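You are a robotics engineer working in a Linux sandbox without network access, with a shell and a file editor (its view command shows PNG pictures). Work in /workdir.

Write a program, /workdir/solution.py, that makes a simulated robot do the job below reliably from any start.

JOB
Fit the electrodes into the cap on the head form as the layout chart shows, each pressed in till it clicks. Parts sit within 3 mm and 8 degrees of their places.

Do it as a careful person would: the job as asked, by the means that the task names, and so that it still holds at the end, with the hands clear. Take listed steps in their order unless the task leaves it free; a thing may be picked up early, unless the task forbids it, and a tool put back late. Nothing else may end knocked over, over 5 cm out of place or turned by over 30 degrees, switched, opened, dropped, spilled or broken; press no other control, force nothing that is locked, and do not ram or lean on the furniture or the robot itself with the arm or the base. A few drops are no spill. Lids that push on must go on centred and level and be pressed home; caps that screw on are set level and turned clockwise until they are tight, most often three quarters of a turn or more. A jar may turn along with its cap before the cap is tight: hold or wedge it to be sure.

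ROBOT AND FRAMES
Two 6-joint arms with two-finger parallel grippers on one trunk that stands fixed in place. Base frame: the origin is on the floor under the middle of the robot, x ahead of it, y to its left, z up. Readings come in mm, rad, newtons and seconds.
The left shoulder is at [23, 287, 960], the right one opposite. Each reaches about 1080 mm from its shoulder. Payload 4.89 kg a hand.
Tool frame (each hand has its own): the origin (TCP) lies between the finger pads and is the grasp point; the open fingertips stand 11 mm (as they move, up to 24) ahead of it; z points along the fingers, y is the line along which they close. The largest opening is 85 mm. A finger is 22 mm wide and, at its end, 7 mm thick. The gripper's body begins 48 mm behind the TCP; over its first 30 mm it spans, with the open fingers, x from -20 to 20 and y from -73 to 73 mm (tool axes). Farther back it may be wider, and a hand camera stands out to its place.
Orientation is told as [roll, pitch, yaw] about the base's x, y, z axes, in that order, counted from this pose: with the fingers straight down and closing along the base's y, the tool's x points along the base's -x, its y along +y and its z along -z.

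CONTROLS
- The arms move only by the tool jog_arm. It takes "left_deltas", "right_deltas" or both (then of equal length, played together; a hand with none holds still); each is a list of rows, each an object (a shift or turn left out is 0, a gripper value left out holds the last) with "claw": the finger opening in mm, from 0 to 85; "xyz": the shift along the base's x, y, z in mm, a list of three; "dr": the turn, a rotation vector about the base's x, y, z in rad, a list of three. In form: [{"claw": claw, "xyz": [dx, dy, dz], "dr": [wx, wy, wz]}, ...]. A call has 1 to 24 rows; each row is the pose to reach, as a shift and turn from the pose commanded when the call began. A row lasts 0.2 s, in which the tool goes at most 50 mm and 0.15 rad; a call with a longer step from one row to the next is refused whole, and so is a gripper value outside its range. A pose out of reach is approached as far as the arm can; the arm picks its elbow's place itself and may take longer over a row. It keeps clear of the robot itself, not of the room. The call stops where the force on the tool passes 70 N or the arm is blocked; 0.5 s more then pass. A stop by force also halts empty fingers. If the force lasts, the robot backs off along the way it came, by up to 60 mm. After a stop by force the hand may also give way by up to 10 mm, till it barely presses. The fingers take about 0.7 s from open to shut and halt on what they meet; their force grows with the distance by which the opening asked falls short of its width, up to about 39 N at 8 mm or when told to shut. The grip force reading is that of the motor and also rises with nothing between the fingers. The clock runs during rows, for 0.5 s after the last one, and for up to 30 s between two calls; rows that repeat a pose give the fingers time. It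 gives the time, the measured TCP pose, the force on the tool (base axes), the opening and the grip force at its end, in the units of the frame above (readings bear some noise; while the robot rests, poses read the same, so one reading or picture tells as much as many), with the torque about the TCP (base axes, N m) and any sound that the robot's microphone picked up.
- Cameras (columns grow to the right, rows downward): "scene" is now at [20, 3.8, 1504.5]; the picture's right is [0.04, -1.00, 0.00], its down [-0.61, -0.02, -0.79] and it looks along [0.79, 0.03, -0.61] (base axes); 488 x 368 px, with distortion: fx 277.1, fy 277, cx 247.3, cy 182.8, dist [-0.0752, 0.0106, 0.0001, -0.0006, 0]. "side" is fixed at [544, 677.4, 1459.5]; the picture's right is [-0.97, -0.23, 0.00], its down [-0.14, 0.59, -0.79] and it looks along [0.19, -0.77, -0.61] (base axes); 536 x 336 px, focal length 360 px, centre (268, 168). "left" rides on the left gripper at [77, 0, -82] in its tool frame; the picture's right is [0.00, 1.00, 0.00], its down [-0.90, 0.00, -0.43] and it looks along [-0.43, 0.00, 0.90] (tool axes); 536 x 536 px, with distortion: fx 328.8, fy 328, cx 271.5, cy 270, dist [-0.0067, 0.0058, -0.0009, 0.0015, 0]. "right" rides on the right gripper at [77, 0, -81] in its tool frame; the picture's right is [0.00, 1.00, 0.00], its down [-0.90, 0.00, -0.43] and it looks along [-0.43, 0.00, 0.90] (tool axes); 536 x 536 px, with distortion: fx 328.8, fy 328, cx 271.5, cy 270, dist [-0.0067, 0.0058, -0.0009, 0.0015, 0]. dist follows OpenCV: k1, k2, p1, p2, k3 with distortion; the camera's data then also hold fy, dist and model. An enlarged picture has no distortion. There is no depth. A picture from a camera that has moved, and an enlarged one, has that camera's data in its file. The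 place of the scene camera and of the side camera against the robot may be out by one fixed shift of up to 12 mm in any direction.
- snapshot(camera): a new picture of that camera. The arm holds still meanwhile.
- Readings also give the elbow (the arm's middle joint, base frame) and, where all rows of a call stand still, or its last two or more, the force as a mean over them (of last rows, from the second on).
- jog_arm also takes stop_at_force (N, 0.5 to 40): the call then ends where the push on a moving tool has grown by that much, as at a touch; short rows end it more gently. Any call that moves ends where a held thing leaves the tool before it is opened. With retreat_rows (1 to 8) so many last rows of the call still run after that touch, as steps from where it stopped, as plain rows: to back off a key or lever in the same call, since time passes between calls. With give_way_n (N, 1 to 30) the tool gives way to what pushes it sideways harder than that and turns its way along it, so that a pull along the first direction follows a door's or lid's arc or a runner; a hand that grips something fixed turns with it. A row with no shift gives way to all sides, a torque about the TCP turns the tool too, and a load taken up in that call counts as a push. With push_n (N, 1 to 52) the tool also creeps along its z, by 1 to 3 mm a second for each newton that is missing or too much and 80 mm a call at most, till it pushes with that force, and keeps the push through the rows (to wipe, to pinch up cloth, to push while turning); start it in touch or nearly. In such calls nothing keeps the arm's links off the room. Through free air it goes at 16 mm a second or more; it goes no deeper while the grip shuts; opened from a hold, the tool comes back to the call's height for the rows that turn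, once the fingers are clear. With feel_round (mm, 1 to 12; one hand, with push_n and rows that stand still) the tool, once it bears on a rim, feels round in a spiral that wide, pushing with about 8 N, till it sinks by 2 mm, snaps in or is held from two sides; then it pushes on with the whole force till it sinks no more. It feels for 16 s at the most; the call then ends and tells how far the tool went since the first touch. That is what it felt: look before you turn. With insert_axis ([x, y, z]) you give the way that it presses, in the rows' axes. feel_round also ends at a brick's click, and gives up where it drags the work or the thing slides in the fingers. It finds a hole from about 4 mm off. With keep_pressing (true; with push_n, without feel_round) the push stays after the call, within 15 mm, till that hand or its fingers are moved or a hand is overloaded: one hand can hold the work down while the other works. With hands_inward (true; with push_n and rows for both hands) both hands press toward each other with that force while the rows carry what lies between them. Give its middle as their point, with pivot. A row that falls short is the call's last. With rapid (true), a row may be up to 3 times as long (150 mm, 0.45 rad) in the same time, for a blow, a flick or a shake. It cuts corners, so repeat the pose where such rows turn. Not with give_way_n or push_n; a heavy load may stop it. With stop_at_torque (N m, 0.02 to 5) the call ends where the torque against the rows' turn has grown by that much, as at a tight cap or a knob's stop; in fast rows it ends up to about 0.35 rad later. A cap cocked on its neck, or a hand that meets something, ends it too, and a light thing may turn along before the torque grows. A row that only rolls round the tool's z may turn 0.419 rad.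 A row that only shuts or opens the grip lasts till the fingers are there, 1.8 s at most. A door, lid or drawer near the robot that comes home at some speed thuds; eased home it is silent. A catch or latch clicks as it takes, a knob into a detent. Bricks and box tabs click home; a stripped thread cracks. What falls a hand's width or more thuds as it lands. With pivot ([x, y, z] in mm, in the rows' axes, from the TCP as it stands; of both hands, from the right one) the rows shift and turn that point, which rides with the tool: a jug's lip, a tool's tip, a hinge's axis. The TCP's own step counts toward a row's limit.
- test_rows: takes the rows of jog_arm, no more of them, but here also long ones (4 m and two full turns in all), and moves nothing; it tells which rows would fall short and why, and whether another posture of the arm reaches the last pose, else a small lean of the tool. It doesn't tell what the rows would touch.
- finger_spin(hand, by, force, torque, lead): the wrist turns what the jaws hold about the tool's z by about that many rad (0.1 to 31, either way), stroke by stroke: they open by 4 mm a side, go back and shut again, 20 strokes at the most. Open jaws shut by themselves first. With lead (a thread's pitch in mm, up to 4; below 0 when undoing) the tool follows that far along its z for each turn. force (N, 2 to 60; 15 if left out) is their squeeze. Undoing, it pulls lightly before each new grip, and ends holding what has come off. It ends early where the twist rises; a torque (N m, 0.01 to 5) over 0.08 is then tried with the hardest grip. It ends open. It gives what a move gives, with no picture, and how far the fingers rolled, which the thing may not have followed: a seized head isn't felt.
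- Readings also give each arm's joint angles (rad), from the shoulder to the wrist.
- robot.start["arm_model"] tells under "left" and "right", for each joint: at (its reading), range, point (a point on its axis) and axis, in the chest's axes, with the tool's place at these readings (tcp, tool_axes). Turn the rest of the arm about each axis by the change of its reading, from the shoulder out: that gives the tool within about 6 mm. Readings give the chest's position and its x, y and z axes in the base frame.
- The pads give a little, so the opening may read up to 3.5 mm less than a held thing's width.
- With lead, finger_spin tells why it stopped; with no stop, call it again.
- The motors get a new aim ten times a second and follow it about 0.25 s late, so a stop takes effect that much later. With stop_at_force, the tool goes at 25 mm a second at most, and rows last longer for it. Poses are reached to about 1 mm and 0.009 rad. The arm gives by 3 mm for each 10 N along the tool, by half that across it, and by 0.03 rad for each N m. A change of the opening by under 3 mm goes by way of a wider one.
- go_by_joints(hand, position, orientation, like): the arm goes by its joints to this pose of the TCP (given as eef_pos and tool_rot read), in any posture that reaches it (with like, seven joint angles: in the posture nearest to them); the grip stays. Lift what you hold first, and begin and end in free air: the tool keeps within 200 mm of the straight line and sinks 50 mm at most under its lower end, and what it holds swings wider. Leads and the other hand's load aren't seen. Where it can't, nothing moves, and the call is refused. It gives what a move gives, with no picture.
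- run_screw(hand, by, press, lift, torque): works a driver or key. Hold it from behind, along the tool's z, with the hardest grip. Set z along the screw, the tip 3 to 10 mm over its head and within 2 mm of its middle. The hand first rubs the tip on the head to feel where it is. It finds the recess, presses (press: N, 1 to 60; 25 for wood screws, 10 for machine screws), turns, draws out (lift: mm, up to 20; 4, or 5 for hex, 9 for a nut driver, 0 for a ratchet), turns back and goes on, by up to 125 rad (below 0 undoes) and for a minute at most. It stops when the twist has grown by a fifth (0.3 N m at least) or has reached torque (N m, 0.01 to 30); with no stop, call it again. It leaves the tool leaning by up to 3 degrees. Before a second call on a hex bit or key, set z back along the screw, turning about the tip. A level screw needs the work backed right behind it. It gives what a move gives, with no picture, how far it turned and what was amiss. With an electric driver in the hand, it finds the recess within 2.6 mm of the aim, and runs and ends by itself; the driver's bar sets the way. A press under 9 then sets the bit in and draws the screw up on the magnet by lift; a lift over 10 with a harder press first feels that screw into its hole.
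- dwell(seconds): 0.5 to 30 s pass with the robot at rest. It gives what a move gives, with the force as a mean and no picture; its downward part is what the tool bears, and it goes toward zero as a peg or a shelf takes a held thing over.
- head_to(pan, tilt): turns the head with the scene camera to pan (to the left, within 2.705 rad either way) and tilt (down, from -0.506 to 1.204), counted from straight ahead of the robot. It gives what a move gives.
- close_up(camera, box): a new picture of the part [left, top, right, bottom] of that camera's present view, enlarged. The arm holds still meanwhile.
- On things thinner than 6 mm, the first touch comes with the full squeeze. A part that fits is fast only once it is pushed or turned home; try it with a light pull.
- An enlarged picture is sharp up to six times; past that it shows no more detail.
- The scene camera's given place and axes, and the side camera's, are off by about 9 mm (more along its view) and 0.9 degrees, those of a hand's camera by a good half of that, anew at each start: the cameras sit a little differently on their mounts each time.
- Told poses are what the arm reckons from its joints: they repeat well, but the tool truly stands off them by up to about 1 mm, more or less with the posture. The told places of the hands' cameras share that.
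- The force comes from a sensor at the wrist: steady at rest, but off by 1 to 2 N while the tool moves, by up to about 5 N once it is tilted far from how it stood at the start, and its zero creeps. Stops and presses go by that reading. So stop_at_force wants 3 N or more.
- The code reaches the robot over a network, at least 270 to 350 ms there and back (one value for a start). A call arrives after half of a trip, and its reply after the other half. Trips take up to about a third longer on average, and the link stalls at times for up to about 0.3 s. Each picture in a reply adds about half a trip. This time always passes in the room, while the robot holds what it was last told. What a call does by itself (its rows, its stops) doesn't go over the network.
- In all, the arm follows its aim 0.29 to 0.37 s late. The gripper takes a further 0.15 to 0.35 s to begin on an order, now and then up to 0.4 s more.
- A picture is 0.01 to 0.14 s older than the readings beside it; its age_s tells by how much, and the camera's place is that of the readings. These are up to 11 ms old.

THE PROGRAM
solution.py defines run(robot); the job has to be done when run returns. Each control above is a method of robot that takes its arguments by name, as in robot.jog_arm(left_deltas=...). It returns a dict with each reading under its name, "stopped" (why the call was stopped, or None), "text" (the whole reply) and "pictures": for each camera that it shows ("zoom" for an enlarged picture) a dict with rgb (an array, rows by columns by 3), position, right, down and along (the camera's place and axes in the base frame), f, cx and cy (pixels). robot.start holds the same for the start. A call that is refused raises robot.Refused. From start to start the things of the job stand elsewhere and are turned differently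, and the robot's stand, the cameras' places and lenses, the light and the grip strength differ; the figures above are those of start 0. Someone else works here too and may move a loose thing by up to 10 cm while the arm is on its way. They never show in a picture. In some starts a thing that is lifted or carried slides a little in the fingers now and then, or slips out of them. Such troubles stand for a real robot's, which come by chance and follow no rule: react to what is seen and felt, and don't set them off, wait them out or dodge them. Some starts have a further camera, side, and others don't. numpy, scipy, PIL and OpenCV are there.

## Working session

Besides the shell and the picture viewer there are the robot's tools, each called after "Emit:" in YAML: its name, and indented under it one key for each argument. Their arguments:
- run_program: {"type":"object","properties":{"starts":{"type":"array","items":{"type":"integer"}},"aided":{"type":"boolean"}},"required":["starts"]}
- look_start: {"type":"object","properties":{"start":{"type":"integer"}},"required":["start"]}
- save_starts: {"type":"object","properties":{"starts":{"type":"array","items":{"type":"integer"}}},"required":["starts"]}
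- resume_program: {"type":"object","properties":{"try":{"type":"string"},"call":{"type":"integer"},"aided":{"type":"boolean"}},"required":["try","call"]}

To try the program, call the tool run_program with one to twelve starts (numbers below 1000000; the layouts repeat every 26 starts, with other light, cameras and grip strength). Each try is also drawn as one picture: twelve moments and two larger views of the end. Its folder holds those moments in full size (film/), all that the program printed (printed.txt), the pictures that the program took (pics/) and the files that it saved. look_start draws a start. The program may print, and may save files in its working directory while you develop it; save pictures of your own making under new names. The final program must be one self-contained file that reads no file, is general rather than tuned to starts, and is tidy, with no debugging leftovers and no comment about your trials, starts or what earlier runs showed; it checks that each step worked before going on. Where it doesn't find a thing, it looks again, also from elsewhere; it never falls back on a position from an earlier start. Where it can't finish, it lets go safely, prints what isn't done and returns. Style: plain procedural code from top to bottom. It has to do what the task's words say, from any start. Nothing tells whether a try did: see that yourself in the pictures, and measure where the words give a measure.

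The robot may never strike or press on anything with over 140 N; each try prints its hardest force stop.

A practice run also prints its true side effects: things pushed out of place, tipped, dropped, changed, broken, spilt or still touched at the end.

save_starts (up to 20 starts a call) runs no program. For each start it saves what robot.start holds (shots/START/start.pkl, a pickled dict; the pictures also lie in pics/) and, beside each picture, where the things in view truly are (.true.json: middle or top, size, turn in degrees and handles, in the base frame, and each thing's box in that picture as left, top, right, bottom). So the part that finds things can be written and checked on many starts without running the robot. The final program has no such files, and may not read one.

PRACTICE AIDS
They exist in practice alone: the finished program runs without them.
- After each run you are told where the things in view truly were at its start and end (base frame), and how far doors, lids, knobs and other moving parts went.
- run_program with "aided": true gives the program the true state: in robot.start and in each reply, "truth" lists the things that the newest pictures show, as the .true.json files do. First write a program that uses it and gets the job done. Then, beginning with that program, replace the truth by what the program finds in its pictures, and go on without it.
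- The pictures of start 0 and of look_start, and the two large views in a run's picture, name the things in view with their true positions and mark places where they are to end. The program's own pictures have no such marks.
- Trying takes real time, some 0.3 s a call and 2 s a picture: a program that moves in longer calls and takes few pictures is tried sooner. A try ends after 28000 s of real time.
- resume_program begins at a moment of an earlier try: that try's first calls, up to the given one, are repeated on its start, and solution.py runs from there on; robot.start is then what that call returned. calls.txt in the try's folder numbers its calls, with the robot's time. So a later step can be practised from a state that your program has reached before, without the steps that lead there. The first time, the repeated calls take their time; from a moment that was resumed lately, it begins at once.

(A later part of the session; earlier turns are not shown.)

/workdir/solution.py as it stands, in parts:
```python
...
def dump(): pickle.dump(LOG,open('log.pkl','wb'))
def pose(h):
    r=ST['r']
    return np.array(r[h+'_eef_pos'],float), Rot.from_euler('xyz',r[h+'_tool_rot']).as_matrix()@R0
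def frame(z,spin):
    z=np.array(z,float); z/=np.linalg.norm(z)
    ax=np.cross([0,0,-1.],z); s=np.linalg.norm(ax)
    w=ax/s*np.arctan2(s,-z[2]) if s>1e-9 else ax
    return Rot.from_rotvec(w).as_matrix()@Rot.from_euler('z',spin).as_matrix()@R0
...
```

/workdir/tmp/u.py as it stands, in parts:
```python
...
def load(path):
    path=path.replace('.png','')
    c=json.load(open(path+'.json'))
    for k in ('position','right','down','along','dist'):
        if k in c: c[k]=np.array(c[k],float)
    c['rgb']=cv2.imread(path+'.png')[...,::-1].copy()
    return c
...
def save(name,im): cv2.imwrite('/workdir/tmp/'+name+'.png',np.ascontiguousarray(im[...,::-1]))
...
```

View /workdir/tmp/a.png

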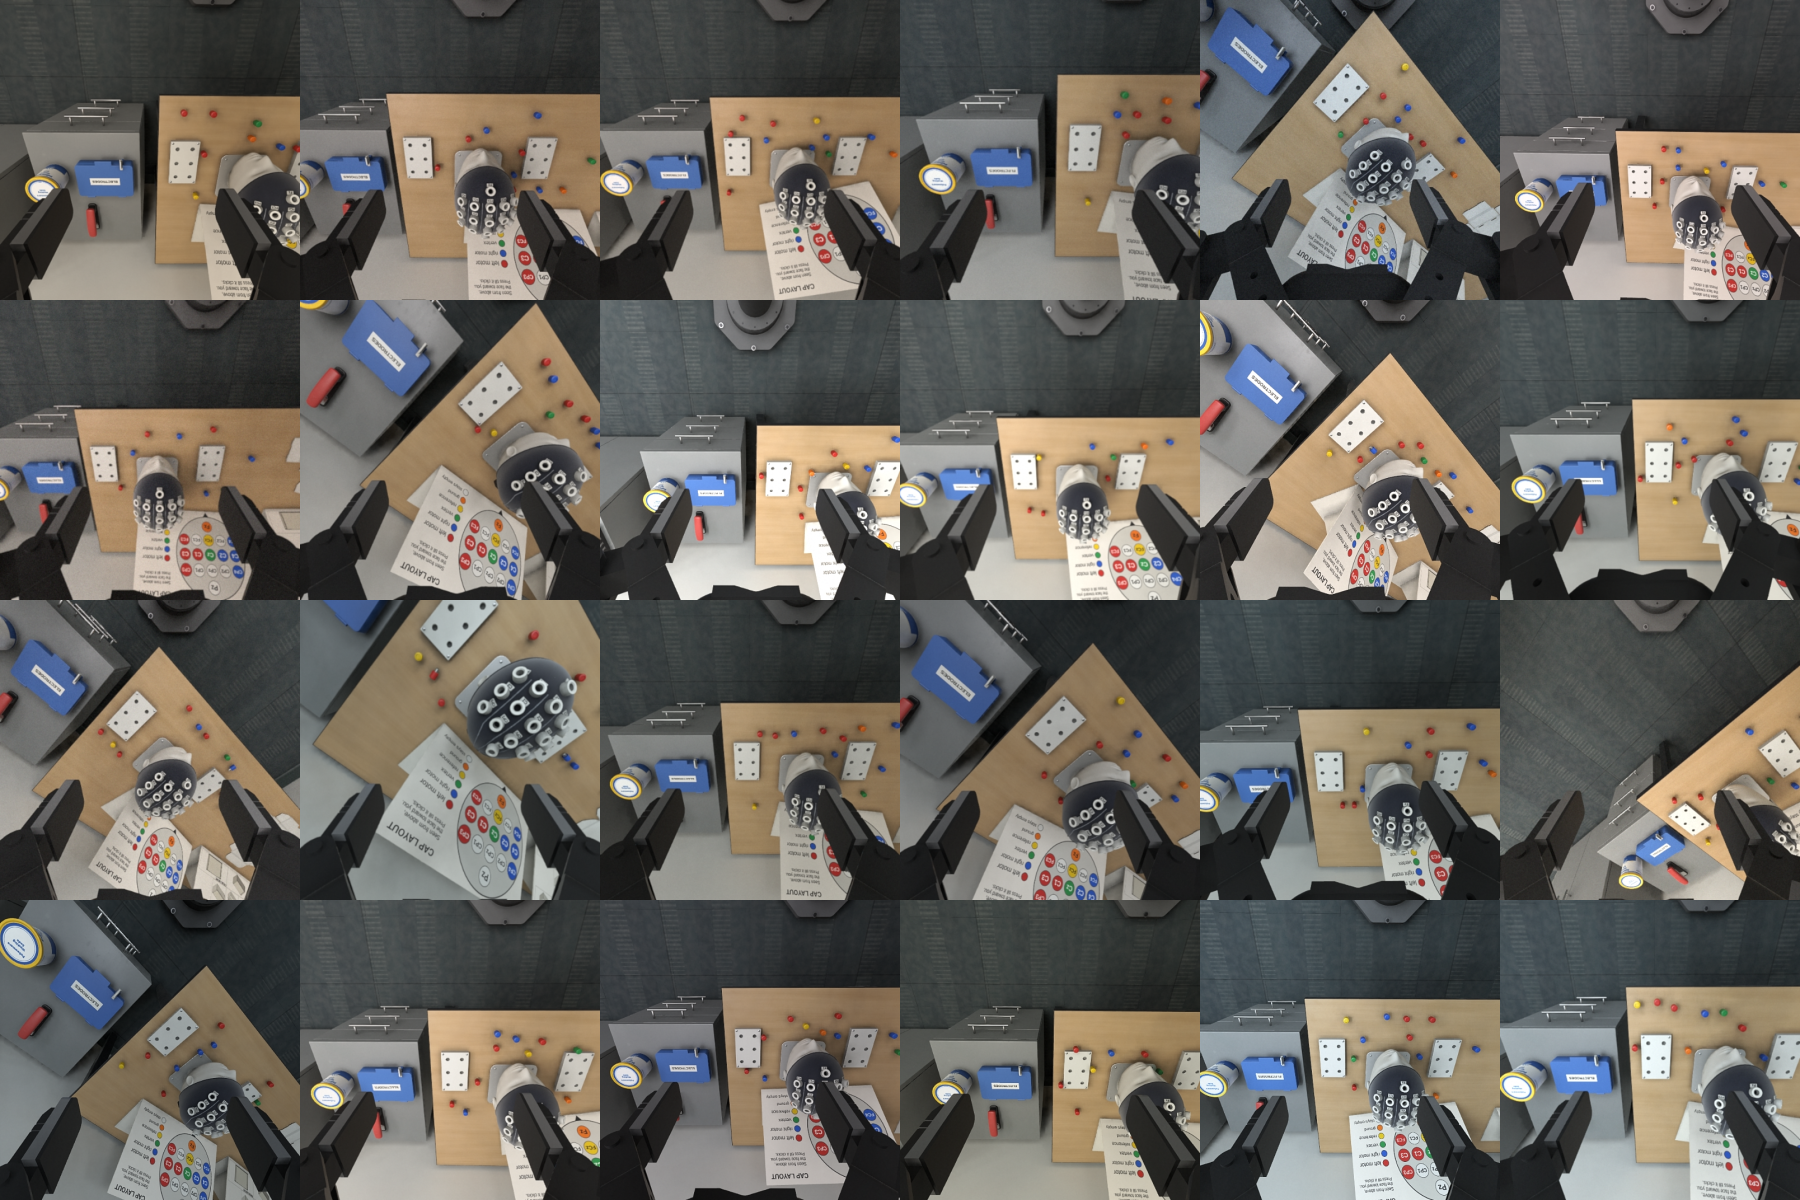

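```bash
cd /workdir; python3 -c "
import pickle,numpy as np
from scipy.spatial.transform import Rotation as Rot
for s in range(26):
    d=pickle.load(open(f'shots/{s}/start.pkl','rb'));o=[]
    for h in ('left','right'):
        p=d['pictures'][h];R=Rot.from_euler('xyz',d[h+'_tool_rot']).as_matrix()@np.diag([-1,1,-1])
        o+=[p['rgb'].shape[:2],p['cx'],p['cy'],(R.T@(p['position']-d[h+'_eef_pos'])).round(1)]
    p=d['pictures']['scene']
    print(s,*o,p['f'],p['position'])
"
```

```text
0 (536, 536) 271.5 270.0 [ 77.8  -0.6 -81.6] (536, 536) 271.5 270.0 [ 77.5  -0.8 -81.5] 277.1 [  20.     3.8 1504.5]
1 (536, 536) 271.5 270.0 [ 76.3   1.2 -81.7] (536, 536) 271.5 270.0 [ 76.7   0.7 -81.5] 279.8 [  14.    -8.5 1493.9]
2 (536, 536) 271.5 270.0 [ 77.4  -1.  -81.6] (536, 536) 271.5 270.0 [ 76.8  -0.6 -81.4] 220.7 [  12.6  -11.5 1492.3]
3 (536, 536) 271.5 270.0 [ 78.2   0.3 -81.3] (536, 536) 271.5 270.0 [ 77.9  -0.1 -81.4] 232.7 [  13.7   -3.8 1493. ]
4 (536, 536) 271.5 270.0 [ 77.6  -0.6 -81.8] (536, 536) 271.5 270.0 [ 76.   -0.6 -78.6] 221.1 [5.8000e+00 1.0000e+00 1.4816e+03]
5 (536, 536) 271.5 270.0 [ 77.9   1.  -81.8] (536, 536) 271.5 270.0 [ 77.4   0.5 -81.7] 270.2 [  12.6   -1.7 1491.2]
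6 (536, 536) 271.5 270.0 [ 77.6  -0.6 -81.5] (536, 536) 271.5 270.0 [ 77.1  -0.4 -81.6] 232.0 [  10.6  -27.4 1494.1]
7 (536, 536) 271.5 270.0 [ 75.5   0.1 -81.6] (536, 536) 271.5 270.0 [ 76.1   0.4 -81.4] 281.1 [  11.     3.6 1488.7]
8 (536, 536) 271.5 270.0 [ 76.9   1.8 -81.8] (536, 536) 271.5 270.0 [ 77.3   0.8 -81.5] 248.7 [   5.1   39.9 1492.5]
9 (536, 536) 271.5 270.0 [ 78.4   0.5 -81.7] (536, 536) 271.5 270.0 [ 77.8   0.1 -81.3] 228.4 [  11.7   -9.8 1490.5]
10 (536, 536) 271.5 270.0 [ 76.3  -0.9 -81.5] (536, 536) 271.5 270.0 [ 76.6  -0.2 -81.3] 239.2 [  14.5  -10.3 1494.9]
11 (536, 536) 271.5 270.0 [ 78.3   0.2 -81.7] (536, 536) 271.5 270.0 [ 78.1  -0.7 -81.3] 218.0 [  13.1  -11.6 1493.1]
12 (536, 536) 271.5 270.0 [ 78.3  -0.4 -81.3] (536, 536) 271.5 270.0 [ 77.1  -0.3 -81.4] 218.0 [   8.5  -18.3 1487.6]
13 (536, 536) 271.5 270.0 [ 75.8  -0.3 -81.6] (536, 536) 271.5 270.0 [ 75.9  -0.  -81.7] 265.8 [   4.9   21.  1483.5]
14 (536, 536) 271.5 270.0 [ 75.6  -0.3 -81.9] (536, 536) 271.5 270.0 [ 75.9   0.3 -81.4] 259.2 [  12.9    7.3 1491.9]
15 (536, 536) 271.5 270.0 [ 76.3   0.9 -81.6] (536, 536) 271.5 270.0 [ 76.6   1.  -81.6] 261.9 [  14.    -3.7 1493.4]
16 (536, 536) 271.5 270.0 [ 77.4  -1.3 -81.5] (536, 536) 271.5 270.0 [ 77.   -0.7 -81.4] 278.1 [  15.5   11.1 1496.9]
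17 (536, 536) 271.5 270.0 [ 76.2   1.2 -81.5] (536, 536) 271.5 270.0 [ 76.9   0.9 -81.6] 226.0 [   9.    36.8 1496.6]
18 (536, 536) 271.5 270.0 [ 78.    0.4 -81.3] (536, 536) 271.5 270.0 [ 77.6  -0.1 -81.6] 262.3 [  10.1  -13.7 1488.8]
19 (536, 536) 271.5 270.0 [ 77.7  -0.4 -81.5] (536, 536) 271.5 270.0 [ 77.3  -0.4 -81.6] 274.0 [  11.4    8.2 1489.8]
20 (536, 536) 271.5 270.0 [ 76.9   1.  -81.8] (536, 536) 271.5 270.0 [ 77.4   0.4 -81.3] 237.0 [  18.3    8.  1501.6]
21 (536, 536) 271.5 270.0 [ 76.6  -0.5 -81.9] (536, 536) 271.5 270.0 [ 76.4  -0.8 -81.2] 218.8 [  20.1  -10.4 1505.8]
22 (536, 536) 271.5 270.0 [ 77.9   0.1 -81.7] (536, 536) 271.5 270.0 [ 78.   -0.1 -81.2] 264.1 [  19.4   20.4 1507.4]
23 (536, 536) 271.5 270.0 [ 76.    1.2 -81.4] (536, 536) 271.5 270.0 [ 76.7   1.  -81.8] 256.0 [  13.3   -3.  1492.4]
24 (536, 536) 271.5 270.0 [ 75.9   0.5 -81.5] (536, 536) 271.5 270.0 [ 76.1   0.5 -81.8] 213.5 [  12.9    4.9 1491.7]
25 (536, 536) 271.5 270.0 [ 77.2  -0.9 -81.5] (536, 536) 271.5 270.0 [ 76.6  -0.6 -81.6] 278.6 [   8.2  -30.6 1491.8]
```

```bash
cd /workdir; cat > tmp/col.py <<'E'
import sys; sys.path.insert(0,'tmp')
from u import *
can=np.full((700,1400,3),255,np.uint8)
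for s in range(26):
    d=pickle.load(open(f'shots/{s}/start.pkl','rb'))
    for h in ('left','right'):
        im=d['pictures'][h]['rgb'].astype(np.float32)/255
        hsv=cv2.cvtColor(im,cv2.COLOR_RGB2HSV)
        wood=(hsv[...,0]>15)&(hsv[...,0]<55)&(hsv[...,1]>.25)&(hsv[...,1]<.62)&(hsv[...,2]>.3)
        if wood.sum()<3000: continue
        w=np.median(im[wood],0)
        g=np.array([1.26,1,.70])/(w/w[1])
        for k,I in enumerate((im,im*g.astype(np.float32))):
            H=cv2.cvtColor(I,cv2.COLOR_RGB2HSV)
            def plot(px,c=None):
                for q in px: cv2.circle(can,(int(k*700+((q[0]+30)%360)*2.4),int(690-q[1]*680)),0,c or tuple(int(x*255) for x in cv2.cvtColor(np.float32([[[q[0],1,.8]]]),cv2.COLOR_HSV2RGB)[0,0]),-1)
            plot(H[wood][::300],(0,0,0))
            for t in json.load(open(f'shots/{s}/pics/000_{h}.true.json'))['things']:
                if 'box' in t and 'electrode' in t['name']:
                    l,tp,r,b=t['box'];cx,cy=(l+r)//2,(tp+b)//2
                    plot(H[max(cy-2,0):cy+3,max(cx-2,0):cx+3].reshape(-1,3))
        if s%3==0: print(s,h,(w*255).round(),(w/w[1]).round(2),end='; ')
for k in (0,1):
    for hh in range(-30,260,10):
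        cv2.putText(can,str(hh),(int(k*700+(hh+30)*2.4),698),0,.28,(0,0,0))
    for v in np.arange(.1,1,.1): cv2.putText(can,'%.1f'%v,(k*700,int(690-v*680)),0,.4,(0,0,0))
save('a',can)
E
python3 tmp/col.py
```

```text
0 left [159. 130.  92.] [1.22 1.   0.71]; 0 right [155. 124.  86.] [1.25 1.   0.69]; 3 left [127. 104.  79.] [1.22 1.   0.76]; 3 right [143. 118.  89.] [1.21 1.   0.75]; 6 left [145. 119.  87.] [1.22 1.   0.73]; 6 right [154. 123.  89.] [1.25 1.   0.72]; 9 left [169. 141. 106.] [1.2  1.   0.75]; 9 right [198. 166. 123.] [1.19 1.   0.74]; 12 left [159. 139. 105.] [1.14 1.   0.76]; 12 right [164. 136. 100.] [1.21 1.   0.74]; 15 left [181. 157. 123.] [1.15 1.   0.78]; 15 right [136. 113.  85.] [1.2  1.   0.75]; 18 left [152. 123.  92.] [1.24 1.   0.75]; 18 right [123. 106.  81.] [1.16 1.   0.76]; 21 left [162. 128.  87.] [1.27 1.   0.68]; 21 right [171. 142. 100.] [1.2 1.  0.7]; 24 left [159. 134.  96.] [1.19 1.   0.72]; 24 right [192. 164. 121.] [1.17 1.   0.74]; 
```

View /workdir/tmp/a.png

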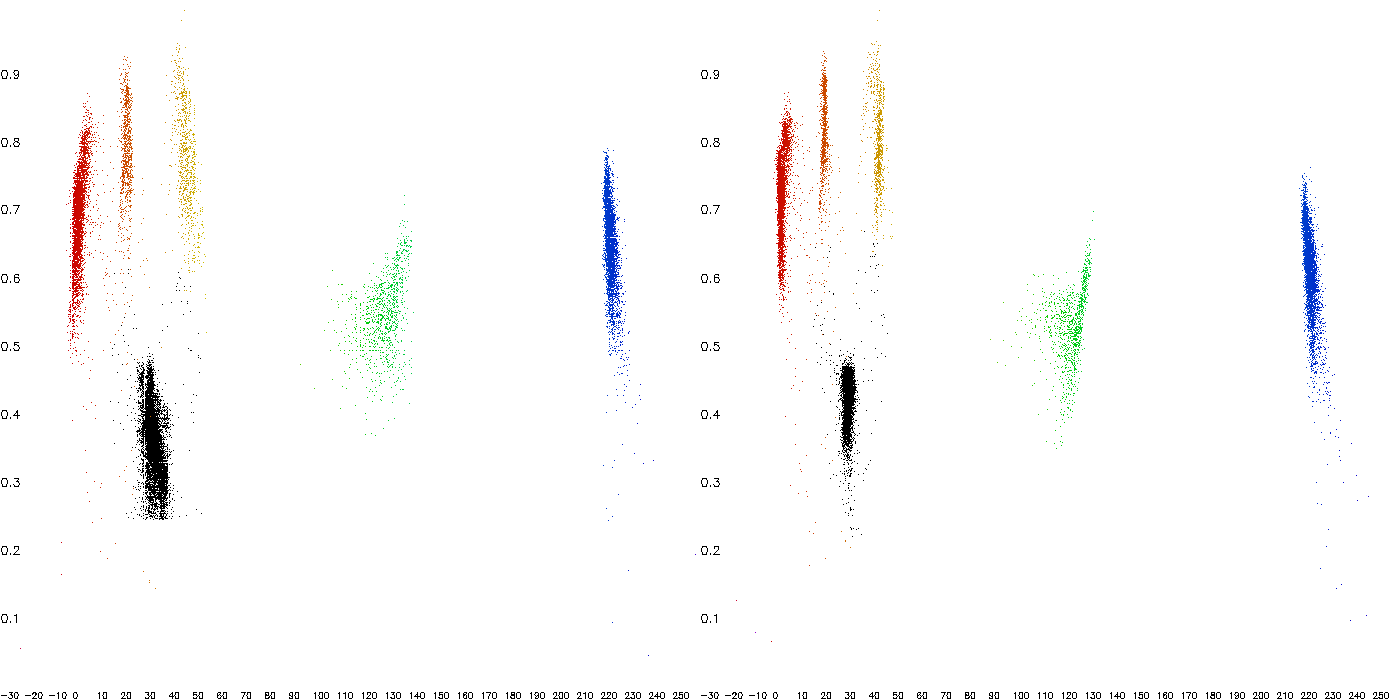

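```bash
cd /workdir; mkdir -p src; cat > src/a_model.py <<'E'
"""Fit the coloured electrodes into the cap on the head form, as the layout chart shows.

The head form and the chart are found with the scene camera. Each hand's camera is then
calibrated on the cap's holders, the chart is read and the table is searched. One by one the
electrodes are inspected, gripped, measured in the fingers and pressed in till they click.
One that lies, or that no hand can take straight to its holder, is first stood on a free spot.

Lengths are in mm, angles in rad and forces in N. A pose is (position, rotation matrix) in the
base frame. All that is known about the room is kept in one dict, `world`.
"""
import cv2
import numpy as np
from scipy.ndimage import distance_transform_edt, map_coordinates
from scipy.optimize import least_squares
from scipy.spatial.transform import Rotation

# ---------------------------------------------------------------- dimensions

AHEAD, LEFT, UP = np.eye(3)
SIDE = {"left": 1, "right": -1}
FINGERS_DOWN = np.diag([-1.0, 1.0, -1.0])
UPPER_ARM, FOREARM, WRIST_ASIDE, WRIST_LINK, TOOL_LENGTH = 425.0, 392.0, 134.0, 100.0, 242.0
MAX_STRETCH = 810.0
PAD_HALF_WIDTH, PAD_TIP = 11.0, 24.0
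CAMERA_PLACE = np.array([77.0, 0.0, -81.55])
CAMERA_AXES = Rotation.from_euler("YZ", [-0.4448, np.pi / 2]).as_matrix()

# An electrode is told by the middle of its coloured body and its axis, from the pin to the top.
BODY_RADIUS, BODY_HALF, PIN_LENGTH = 8.5, 9.0, 9.0
BODY_PROFILE = ((9.0, 7.4), (7.8, 8.5), (-8.2, 8.5), (-9.0, 7.7))

# The head's frame: origin on the middle holder, x away from the face. Sites are (row, column).
NOMINAL_TABLE, HEAD_HEIGHT, RACK_HEIGHT = 720.0, 233.4, 15.0
CAP = (np.array([0.0, 0.0, -77.7]), np.array([93.5, 74.5, 66.0]))
FACE = (np.array([-6.0, 0.0, -120.0]), np.array([94.0, 76.0, 100.0]))
RIM_RADIUS, BORE_RADIUS, CHAMFER, HOLDER_LENGTH = 9.82, 5.15, 1.2, 12.0
QUARTER = {(0, 0): (0.0, 0.0, 0.0, 0.0, 0.0, 1.0),
           (1, 0): (38.5, 0.0, -5.3, 0.274, 0.0, 0.962),
           (2, 0): (72.2, 0.0, -20.9, 0.566, 0.0, 0.824),
           (0, 1): (0.0, 35.6, -7.0, 0.0, 0.386, 0.922),
           (1, 1): (37.4, 34.9, -12.2, 0.273, 0.387, 0.881),
           (0, 2): (0.0, 65.3, -26.8, 0.0, 0.728, 0.686),
           (1, 2): (34.2, 63.9, -31.8, 0.259, 0.724, 0.640)}
SITES = [(-2, 0)] + [(row, col) for row in (-1, 0, 1) for col in (2, 1, 0, -1, -2)] + [(2, 0)]
NAMES = "Fz FC4 FC2 FCz FC1 FC3 C4 C2 Cz C1 C3 CP4 CP2 CPz CP1 CP3 Pz".split()
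HOLDERS, NORMALS = np.hsplit(np.array(
    [np.multiply(QUARTER[abs(row), abs(col)], [np.sign(row), np.sign(col), 1] * 2)
     for row, col in SITES]), 2)

# The chart's frame: origin on its middle disc, x up the leaning board, z out of its face.
CHART_LEAN, CHART_HEIGHT = 0.51, 140.5
CHART_PITCH = np.array([49.8, 47.2])
CHART_LOW, CHART_HIGH = np.array([-159.0, -277.0]), np.array([141.0, 143.0])
DISCS = np.c_[SITES * CHART_PITCH, np.zeros(len(SITES))]

# Hue from, hue to, least and most saturation, in a picture balanced on the table's wood.
WOOD_TINT = np.array([1.26, 1.0, 0.70])
COLOURS = {"red": (-15, 11, 0.48, 1), "orange": (11, 26, 0.62, 1), "yellow": (33, 60, 0.59, 1),
           "green": (70, 165, 0.28, 1), "blue": (200, 245, 0.40, 1)}
WOOD = (22, 38, 0.27, 0.59)

# The table is mapped in square cells, from a corner at the robot's right.
MAP_CORNER, MAP_CELL, MAP_SHAPE = np.array([200.0, -900.0]), 2.0, (500, 900)


# ---------------------------------------------------------------- geometry

def norm(vectors):
    return np.linalg.norm(vectors, axis=-1)


def unit(vectors):
    return vectors / np.maximum(norm(vectors), 1e-9)[..., None]


def turn(rotation_vectors):
    return Rotation.from_rotvec(rotation_vectors).as_matrix()


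def turn_between(start, end):
    """The shortest turn that takes one direction to another."""
    normal = np.cross(start, end)
    return turn(unit(normal) * np.arctan2(norm(normal), (start * end).sum(-1))[..., None])


def to_base(pose, points):
    return pose[0] + points @ pose[1].T


def to_local(pose, points):
    return (points - pose[0]) @ pose[1]


def round_about(axis, count):
    """Evenly spread unit vectors at right angles to an axis."""
    first = unit(np.cross(axis, LEFT if abs(axis[1]) < 0.9 else AHEAD))
    angles = np.arange(count)[:, None] * 2 * np.pi / count
    return first * np.cos(angles) + np.cross(axis, first) * np.sin(angles)


def ellipsoid_distance(points, ellipsoid):
    scaled = (points - ellipsoid[0]) / ellipsoid[1]
    return norm(scaled) * (norm(scaled) - 1) / np.maximum(norm(scaled / ellipsoid[1]), 1e-9)


def box_distance(points, low, high):
    outside = np.maximum(np.subtract(low, points), np.subtract(points, high))
    return norm(np.maximum(outside, 0)) + np.minimum(outside.max(-1), 0)


# ---------------------------------------------------------------- the arm's reach and clearance
# A posture is the arm's heading, its wrist's place out and up from the shoulder, and the
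# tool's pitch, lean and spin. Straight lines between postures stay within reach.

def shoulder(hand):
    return np.array([60.0, 420.0 * SIDE[hand], 960.0])


def to_postures(hand, positions, rotations):
    rotations = np.reshape(rotations, (-1, 3, 3))
    wrist = positions - TOOL_LENGTH * rotations[:, :, 2] - shoulder(hand)
    radius = np.maximum(norm(wrist[:, :2]), WRIST_ASIDE + 1)
    heading = np.arctan2(wrist[:, 1], wrist[:, 0]) + np.arcsin(SIDE[hand] * WRIST_ASIDE / radius)
    local = turn(-heading[:, None] * UP) @ rotations @ FINGERS_DOWN
    pitch = -np.arctan2(local[:, 0, 2], local[:, 2, 2])
    lean = -np.arcsin(np.clip(local[:, 1, 2], -1, 1))
    spin = np.arctan2(local[:, 1, 0], local[:, 1, 1])
    out = np.sqrt(radius ** 2 - WRIST_ASIDE ** 2) - WRIST_LINK * np.cos(pitch)
    return np.c_[heading, out, wrist[:, 2] - WRIST_LINK * np.sin(pitch), pitch, lean, spin]


def from_postures(hand, postures):
    """The tool's positions and rotations, and points along the forearm and wrist."""
    heading, out, up, pitch, lean, spin = postures.T[:, :, None]
    outward = np.cos(heading) * AHEAD + np.sin(heading) * LEFT
    inward = SIDE[hand] * np.cross(outward, UP)
    first = shoulder(hand) + out * outward + up * UP
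    second = first + WRIST_ASIDE * inward
    third = second + WRIST_LINK * (np.cos(pitch) * outward + np.sin(pitch) * UP)
    stretch = np.hypot(out, up)
    cosine = (FOREARM ** 2 + stretch ** 2 - UPPER_ARM ** 2) / (2 * FOREARM * stretch)
    slope = np.arctan2(up, out) - np.arccos(np.clip(cosine, -1, 1))
    to_elbow = -np.cos(slope) * outward - np.sin(slope) * UP
    links = [first + to_elbow * length for length in (0, 80, 160, 240, 320)]
    links += [(first + second) / 2, second, third]
    rotations = (turn(heading * UP) @ turn(-pitch * LEFT) @ turn(lean * AHEAD)
                 @ turn(spin * UP) @ FINGERS_DOWN)
    return third + TOOL_LENGTH * rotations[:, :, 2], rotations, np.stack(links, 1)


def strain(postures):
    """A cost for coming near the arm's limits; infinite beyond them."""
    heading, out, up, pitch, lean, spin = postures.T
    stretch = np.hypot(out, up)
    allowed = ((stretch < MAX_STRETCH) & (out > 200) & (abs(heading) < 1.5) & (pitch > -0.95)
               & (pitch < 1.25) & (abs(lean) < 1.15) & (abs(spin) < 2.85))
    cost = np.maximum(stretch - 770, 0) / 40 + 0.3 * (pitch ** 2 + lean ** 2) + 0.04 * spin ** 2
    return np.where(allowed, cost, np.inf)


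def tool_spheres(opening):
    """Spheres (x, y, z, radius) in the tool's frame round the gripper and its camera."""
    tip = PAD_TIP - 13 * (opening / 85) ** 2.3
    finger = [(x, 3.5, z, 4.5) for x in (-7.5, 0, 7.5) for z in (-3.5, -10, -18)]
    finger += [(-3, 8, -14, 7), (3, 8, -14, 7), (0, 9, -25, 11), (0, 12, -36, 14),
               (-9, 8, -46, 13), (9, 8, -46, 13), (0, 22, -52, 16)]
    spheres = [(x, side * (opening / 2 + y), tip + z, radius)
               for side in (-1, 1) for x, y, z, radius in finger]
    spheres += [(0, -50, -70, 25), (0, 50, -70, 25), (0, 0, -85, 46), (0, 0, -120, 48),
                (0, 0, -160, 50), (0, 0, -200, 54), (82, 0, -93, 36), (52, 0, -115, 32)]
    return np.array(spheres, float)


def body_spheres(hand, postures, opening, held=None):
    positions, rotations, links = from_postures(hand, postures)
    spheres = tool_spheres(opening)
    if held is not None:
        spheres = np.vstack([spheres, np.r_[held["centre"] - 5 * held["axis"], 15]])
    centres = positions[:, None] + spheres[:, :3] @ rotations.transpose(0, 2, 1)
    return np.concatenate([centres, links], 1), np.r_[spheres[:, 3], [70] * links.shape[1]]


def map_cells(points):
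    cells = np.rint((points[..., :2] - MAP_CORNER) / MAP_CELL).astype(int)
    return tuple(np.clip(cells[..., i], 0, MAP_SHAPE[i] - 1) for i in (0, 1))


def head_distance(world, points):
    """The distance from the head form with its nose and foot plate, without the holders."""
    local = to_local(world["head"], points)
    return np.min([ellipsoid_distance(local, CAP), ellipsoid_distance(local, FACE),
                   norm(local - [-96, 0, -135]) - 22,
                   box_distance(local, [-88, -78, -240], [88, 78, -226])], 0)


def chart_distance(world, points):
    """The distance from the chart and all that is behind it."""
    if world["chart"] is None:
        return np.full(points.shape[:-1], np.inf)
    local = to_local(world["chart"], points)
    return box_distance(local, [-400, CHART_LOW[1], -400], [*CHART_HIGH, 0])


def clearance(world, hand, postures, opening, held=None, ignore_site=None, ignore_loose=None):
    """For each posture: the arm's least distance from any thing, and from the table top."""
    centres, radii = body_spheres(hand, postures, opening, held)
    height = centres[..., 2] - world["table"]
    above_racks = np.maximum(height - RACK_HEIGHT, 0)
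    distance = np.hypot(world["room"][map_cells(centres)], above_racks)
    other = "left" if hand == "right" else "right"
    idle = body_spheres(other, to_postures(other, *world["pose"][other]), 85)
    balls = [(centre, radius + 15) for centre, radius in zip(idle[0][0], idle[1]) if radius > 20]
    balls += [(one["centre"], 13) for one in world["loose"] if one is not ignore_loose]
    if world["head"] is not None:
        distance = np.min([distance, head_distance(world, centres),
                           chart_distance(world, centres)], 0)
        for site in range(len(SITES)):
            lifts = [] if site == ignore_site else [-7, 9] if site in world["fitted"] else [-7]
            balls += [(to_base(world["head"], HOLDERS[site] + lift * NORMALS[site]), 11.5)
                      for lift in lifts]
    for centre, radius in balls:
        distance = np.minimum(distance, norm(centres - centre) - radius)
    return (distance - radii).min(1), (height - radii).min(1)


def sample_path(corners, step):
    """Postures along straight lines between corners, no part moving much over a step."""
    path = [corners[:1]]
    for start, end in zip(corners, corners[1:]):
        count = int(norm((end - start) * [800, 1, 1, 300, 300, 150]) / step) + 1
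        path.append(np.linspace(start, end, count + 1)[1:])
    return np.vstack(path)


def plan_path(world, hand, goal):
    """The shortest clear path to a posture: straight, or by raised and drawn-in corners."""
    start = to_postures(hand, *world["pose"][hand])[0]

    def raised(posture, lift, draw):
        up = min(posture[2] + lift, 560)
        out = min(posture[1] - draw, np.sqrt((MAX_STRETCH - 10) ** 2 - up ** 2))
        return np.r_[posture[0], max(out, 220), up, posture[3:]]

    def length(corners):
        return norm(np.diff(from_postures(hand, sample_path(corners, 60))[0], axis=0)).sum()

    routes = [[]]
    for lift in (0, 50, 110, 190, 290):
        for draw in (0, 70, 160):
            first, last = raised(start, lift, draw), raised(goal, lift, draw)
            top = max(start[2], goal[2]) + lift
            routes += [[first], [last], [first, last], [raised((start + goal) / 2, lift, draw)],
                       [raised(start, top - start[2], draw), raised(goal, top - goal[2], draw)]]
    for corners in sorted((np.array([start, *route, goal]) for route in routes), key=length):
        path = sample_path(corners, 14)
        gaps = np.minimum(*clearance(world, hand, path, world["opening"][hand], world["held"][hand]))
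        steps = np.arange(len(path))
        needed = np.minimum(gaps[0] - 2 + steps, gaps[-1] - 2 + steps[::-1])
        if (gaps > np.minimum(needed, 20)).all():
            return path
    return None


# ---------------------------------------------------------------- moving

def read_pose(reading, hand):
    turned = Rotation.from_euler("xyz", reading[f"{hand}_tool_rot"]).as_matrix()
    return np.array(reading[f"{hand}_eef_pos"], float), turned @ FINGERS_DOWN


def follow(world, hand, poses, opening=None, **options):
    """Take the tool through poses, a row each. False if it was stopped or fell short."""
    for first in range(0, len(poses), 20):
        chunk = poses[first:first + 20]
        position, rotation = world["pose"][hand]
        rows = [{"xyz": (place - position).tolist(),
                 "dr": Rotation.from_matrix(turned @ rotation.T).as_rotvec().tolist()}
                for place, turned in chunk]
        if opening is not None:
            rows[0]["claw"] = world["opening"][hand] = float(opening)
        reading = world["robot"].jog_arm(**{f"{hand}_deltas": rows}, **options)
        world["reading"] = reading
        world["sounds"] += str(reading.get("heard") or "").replace(",", " ").split()
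        if reading["stopped"] or "out of reach" in reading["text"]:
            world["pose"][hand] = read_pose(reading, hand)
            return False
        world["pose"][hand] = chunk[-1]
    return True


def move_straight(world, hand, position, rotation, step=25.0, rest=1, **options):
    start, turned = world["pose"][hand]
    swing = Rotation.from_matrix(rotation @ turned.T).as_rotvec()
    count = int(max(norm(position - start) / step, norm(swing) / 0.1)) + 1
    poses = [(start + (position - start) * part, turn(swing * part) @ turned)
             for part in np.arange(1, count + 1) / count]
    return follow(world, hand, poses + poses[-1:] * rest, **options)


def shift(world, hand, offset, **options):
    position, rotation = world["pose"][hand]
    return move_straight(world, hand, position + offset, rotation, **options)


def set_fingers(world, hand, opening):
    follow(world, hand, [world["pose"][hand]] * 3, opening)
    world["opening"][hand] = max(opening, world["reading"][f"{hand}_grip_width"])


def travel(world, hand, goal):
    """Go through free air to a posture. False if there is no way or the move was stopped."""
    path = plan_path(world, hand, goal)
    if path is None:
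        return False
    positions, rotations, _ = from_postures(hand, path)
    swings = Rotation.from_matrix(rotations[1:] @ rotations[:-1].transpose(0, 2, 1)).magnitude()
    rows = np.r_[0, np.cumsum(np.maximum(norm(np.diff(positions, axis=0)) / 38, swings / 0.125))]
    times = np.linspace(0, rows[-1], int(rows[-1]) + 2)[1:]
    postures = np.array([np.interp(times, rows, column) for column in path.T]).T
    poses = list(zip(*from_postures(hand, postures)[:2]))
    return follow(world, hand, poses + poses[-1:])


def park(world, hand):
    """Take a hand up and to its own side, clear of the table and of the scene camera's view."""
    heading = 0.3 * SIDE[hand]
    goal = np.array([heading, 270, 470, 0, 0, -heading])
    if norm(world["pose"][hand][0] - from_postures(hand, goal[None])[0][0]) < 10:
        return True
    return travel(world, hand, goal)


def take_turn(world, hand):
    """Get the other hand out of this hand's way."""
    return park(world, "left" if hand == "right" else "right")
E
cat > src/b_see.py <<'E'


# ---------------------------------------------------------------- pictures
# A view is a picture without distortion, with its camera's pose, focal length and centre.

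def project(view, points):
    local = to_local(view["pose"], points)
    return view["centre"] + view["f"] * local[..., :2] / np.maximum(local[..., 2:], 1.0)


def pixel_rays(view, pixels):
    flat = (pixels - view["centre"]) / view["f"]
    return unit(np.concatenate([flat, np.ones_like(flat[..., :1])], -1) @ view["pose"][1].T)


def at_height(view, pixels, height):
    rays, origin = pixel_rays(view, pixels), view["pose"][0]
    return origin + rays * (height - origin[2:]) / np.minimum(rays[..., 2:], -1e-3)


def pixels_per_mm(view, point):
    return view["f"] / max(to_local(view["pose"], point)[2], 1.0)


def sample(image, pixels, outside=0.0):
    return map_coordinates(image.astype(np.float32), [pixels[..., 1], pixels[..., 0]],
                           order=1, cval=outside)


def colour_masks(image):
    hue, saturation, value = cv2.split(cv2.cvtColor(cv2.GaussianBlur(image, (0, 0), 0.7),
                                                    cv2.COLOR_RGB2HSV))
    hue = (hue + 60) % 360 - 60
    vivid = saturation * value > 0.05
    return {name: vivid & (hue > low) & (hue <= high) & (saturation > least) & (saturation <= most)
            for name, (low, high, least, most) in {**COLOURS, "wood": WOOD}.items()}


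def mounted(told, mount):
    return to_base(told, mount[:3]), told[1] @ turn(mount[3:])


def hand_camera(world, hand):
    """The pose that a hand's camera has now."""
    tool = world["pose"][hand]
    return mounted((to_base(tool, CAMERA_PLACE), tool[1] @ CAMERA_AXES), world["mount"][hand])


def make_view(world, camera, picture):
    image = picture["rgb"].astype(np.float32) / 255
    if picture.get("dist") is not None:
        lens = np.array([[picture["f"], 0, picture["cx"]], [0, picture["f"], picture["cy"]], [0, 0, 1]])
        real = lens.copy()
        real[1, 1] = picture.get("fy", picture["f"])
        image = cv2.undistort(image, real, np.array(picture["dist"], float), None, lens)
    axes = np.array([picture["right"], picture["down"], picture["along"]], float).T
    told = np.array(picture["position"], float), Rotation.from_matrix(axes).as_matrix()
    return {"camera": camera, "image": image * world["gain"][camera], "told": told,
            "pose": mounted(told, world["mount"][camera]), "f": picture["f"],
            "centre": np.array([picture["cx"], picture["cy"]], float)}


def balance(world, view):
    """Set a camera's colour gains so that the table's wood has its usual tint."""
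    hue, saturation, value = cv2.split(cv2.cvtColor(view["image"], cv2.COLOR_RGB2HSV))
    wood = (hue > 15) & (hue < 55) & (saturation > 0.25) & (saturation < 0.62)
    wood &= (value > 0.25) & (value < 0.95)
    if wood.mean() > 0.05:
        tint = np.median(view["image"][wood], 0)
        gain = (WOOD_TINT * tint[1] / tint).astype(np.float32)
        world["gain"][view["camera"]] = world["gain"][view["camera"]] * gain
        view["image"] = view["image"] * gain


def look(world, camera, target=None, radius=None):
    """Take a picture; with a target, an enlarged one of the given radius round it."""
    if target is None:
        view = make_view(world, camera, world["robot"].snapshot(camera=camera)["pictures"][camera])
        balance(world, view)
        world["wide"][camera] = view
    else:
        wide = dict(world["wide"][camera])
        if camera in SIDE:
            wide["pose"] = hand_camera(world, camera)
        size = np.array(wide["image"].shape[1::-1])
        half = np.clip(radius * pixels_per_mm(wide, target), size[1] / 12, size[1] / 2) * size / size[1]
        middle = np.clip(project(wide, target), half, size - half)
        box = [int(round(edge)) for edge in np.r_[middle - half, middle + half]]
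        picture = world["robot"].close_up(camera=camera, box=box)["pictures"]["zoom"]
        view = make_view(world, camera, picture)
    if camera in SIDE:
        rotation = view["told"][1] @ CAMERA_AXES.T
        world["pose"][camera] = view["told"][0] - rotation @ CAMERA_PLACE, rotation
    view["grey"] = view["image"].mean(2)
    view["masks"] = colour_masks(view["image"])
    return view


def blobs(view):
    """The coloured patches in a view, as (colour, middle pixel, area)."""
    found = []
    for colour in COLOURS:
        mask = cv2.morphologyEx(view["masks"][colour].astype(np.uint8), cv2.MORPH_OPEN, np.ones((3, 3)))
        _, _, stats, middles = cv2.connectedComponentsWithStats(mask)
        found += [(colour, middle, area) for middle, area in zip(middles[1:], stats[1:, 4])]
    return found


def find_edges(image, pixels, normals, reach):
    """Where the image falls most steeply along each normal, and by how much."""
    steps = np.arange(-reach - 1, reach + 1.01, 0.25)
    profile = sample(image, pixels[:, None] + normals[:, None] * steps[:, None], np.nan)
    fall, steps = np.nan_to_num(profile[:, :-8] - profile[:, 8:]), steps[4:-4]
    peak, height = fall.argmax(1), fall.max(1)
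    weight = np.maximum(fall - 0.6 * height[:, None], 0) * (abs(steps - steps[peak, None]) < 2)
    offset = weight @ steps / np.maximum(weight.sum(1), 1e-9)
    inside = (peak > 0) & (peak < len(steps) - 1)
    return pixels + normals * offset[:, None], height * inside


def in_sight(world, origins, targets, margin, chart=True):
    """Whether straight lines pass the head form, and the chart, with some margin."""
    parts = np.linspace(0.0, 1.0, 40)[:, None, None]
    points = np.atleast_2d(targets) * (1 - parts) + np.atleast_2d(origins) * parts
    distance = head_distance(world, points)
    if chart:
        distance = np.minimum(distance, chart_distance(world, points))
    return distance.min(0) > margin


def viewpoints(world, hand, target, distances, max_slant):
    """Reachable, clear postures whose camera looks down at a target; with costs and sight lines."""
    slants = [slant for slant in (0.2, 0.4, 0.6, 0.8) if slant <= max_slant]
    sights = np.vstack([-UP] + [np.sin(slant) * round_about(UP, 10) - np.cos(slant) * UP
                                for slant in slants])
    positions, rotations, lines = [], [], []
    for ray in (unit(np.array([-0.1, 0, 1])), unit(np.array([-0.45, 0, 1]))):
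        for spin in np.arange(-6, 6) * np.pi / 6:
            level = turn(spin * UP) @ FINGERS_DOWN
            turned = turn_between(level @ ray, sights) @ level
            for distance in distances:
                positions.append(target - distance * sights - turned @ CAMERA_PLACE)
                rotations.append(turned)
                lines.append(distance * sights)
    postures = to_postures(hand, np.vstack(positions), np.vstack(rotations))
    reachable = np.isfinite(strain(postures))
    postures, lines = postures[reachable], np.vstack(lines)[reachable]
    clear = np.minimum(*clearance(world, hand, postures, 85)) > 30
    return postures[clear], strain(postures[clear]), lines[clear]


def go_and_see(world, hand, target, distances, avoid=None):
    """Bring a hand's camera as nearly straight over a point of the table as can be."""
    postures, costs, lines = viewpoints(world, hand, target, distances, 0.8)
    now = to_postures(hand, *world["pose"][hand])[0]
    costs = costs + 8 * np.arccos(-unit(lines)[:, 2]) + norm(lines) / 100
    costs += 0.2 * abs(postures[:, 5] - now[5])
    costs += 20 * ~in_sight(world, target - lines, target, 0)
    costs += 5 * ~in_sight(world, target - lines, target, 14)
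    for line in avoid or []:
        costs += 4 * (unit(lines) @ line > 0.99)
    if not len(postures) or not take_turn(world, hand):
        return False
    return any(travel(world, hand, postures[index]) for index in np.argsort(costs)[:3])


# ---------------------------------------------------------------- the head form

def level_pose(position, yaw):
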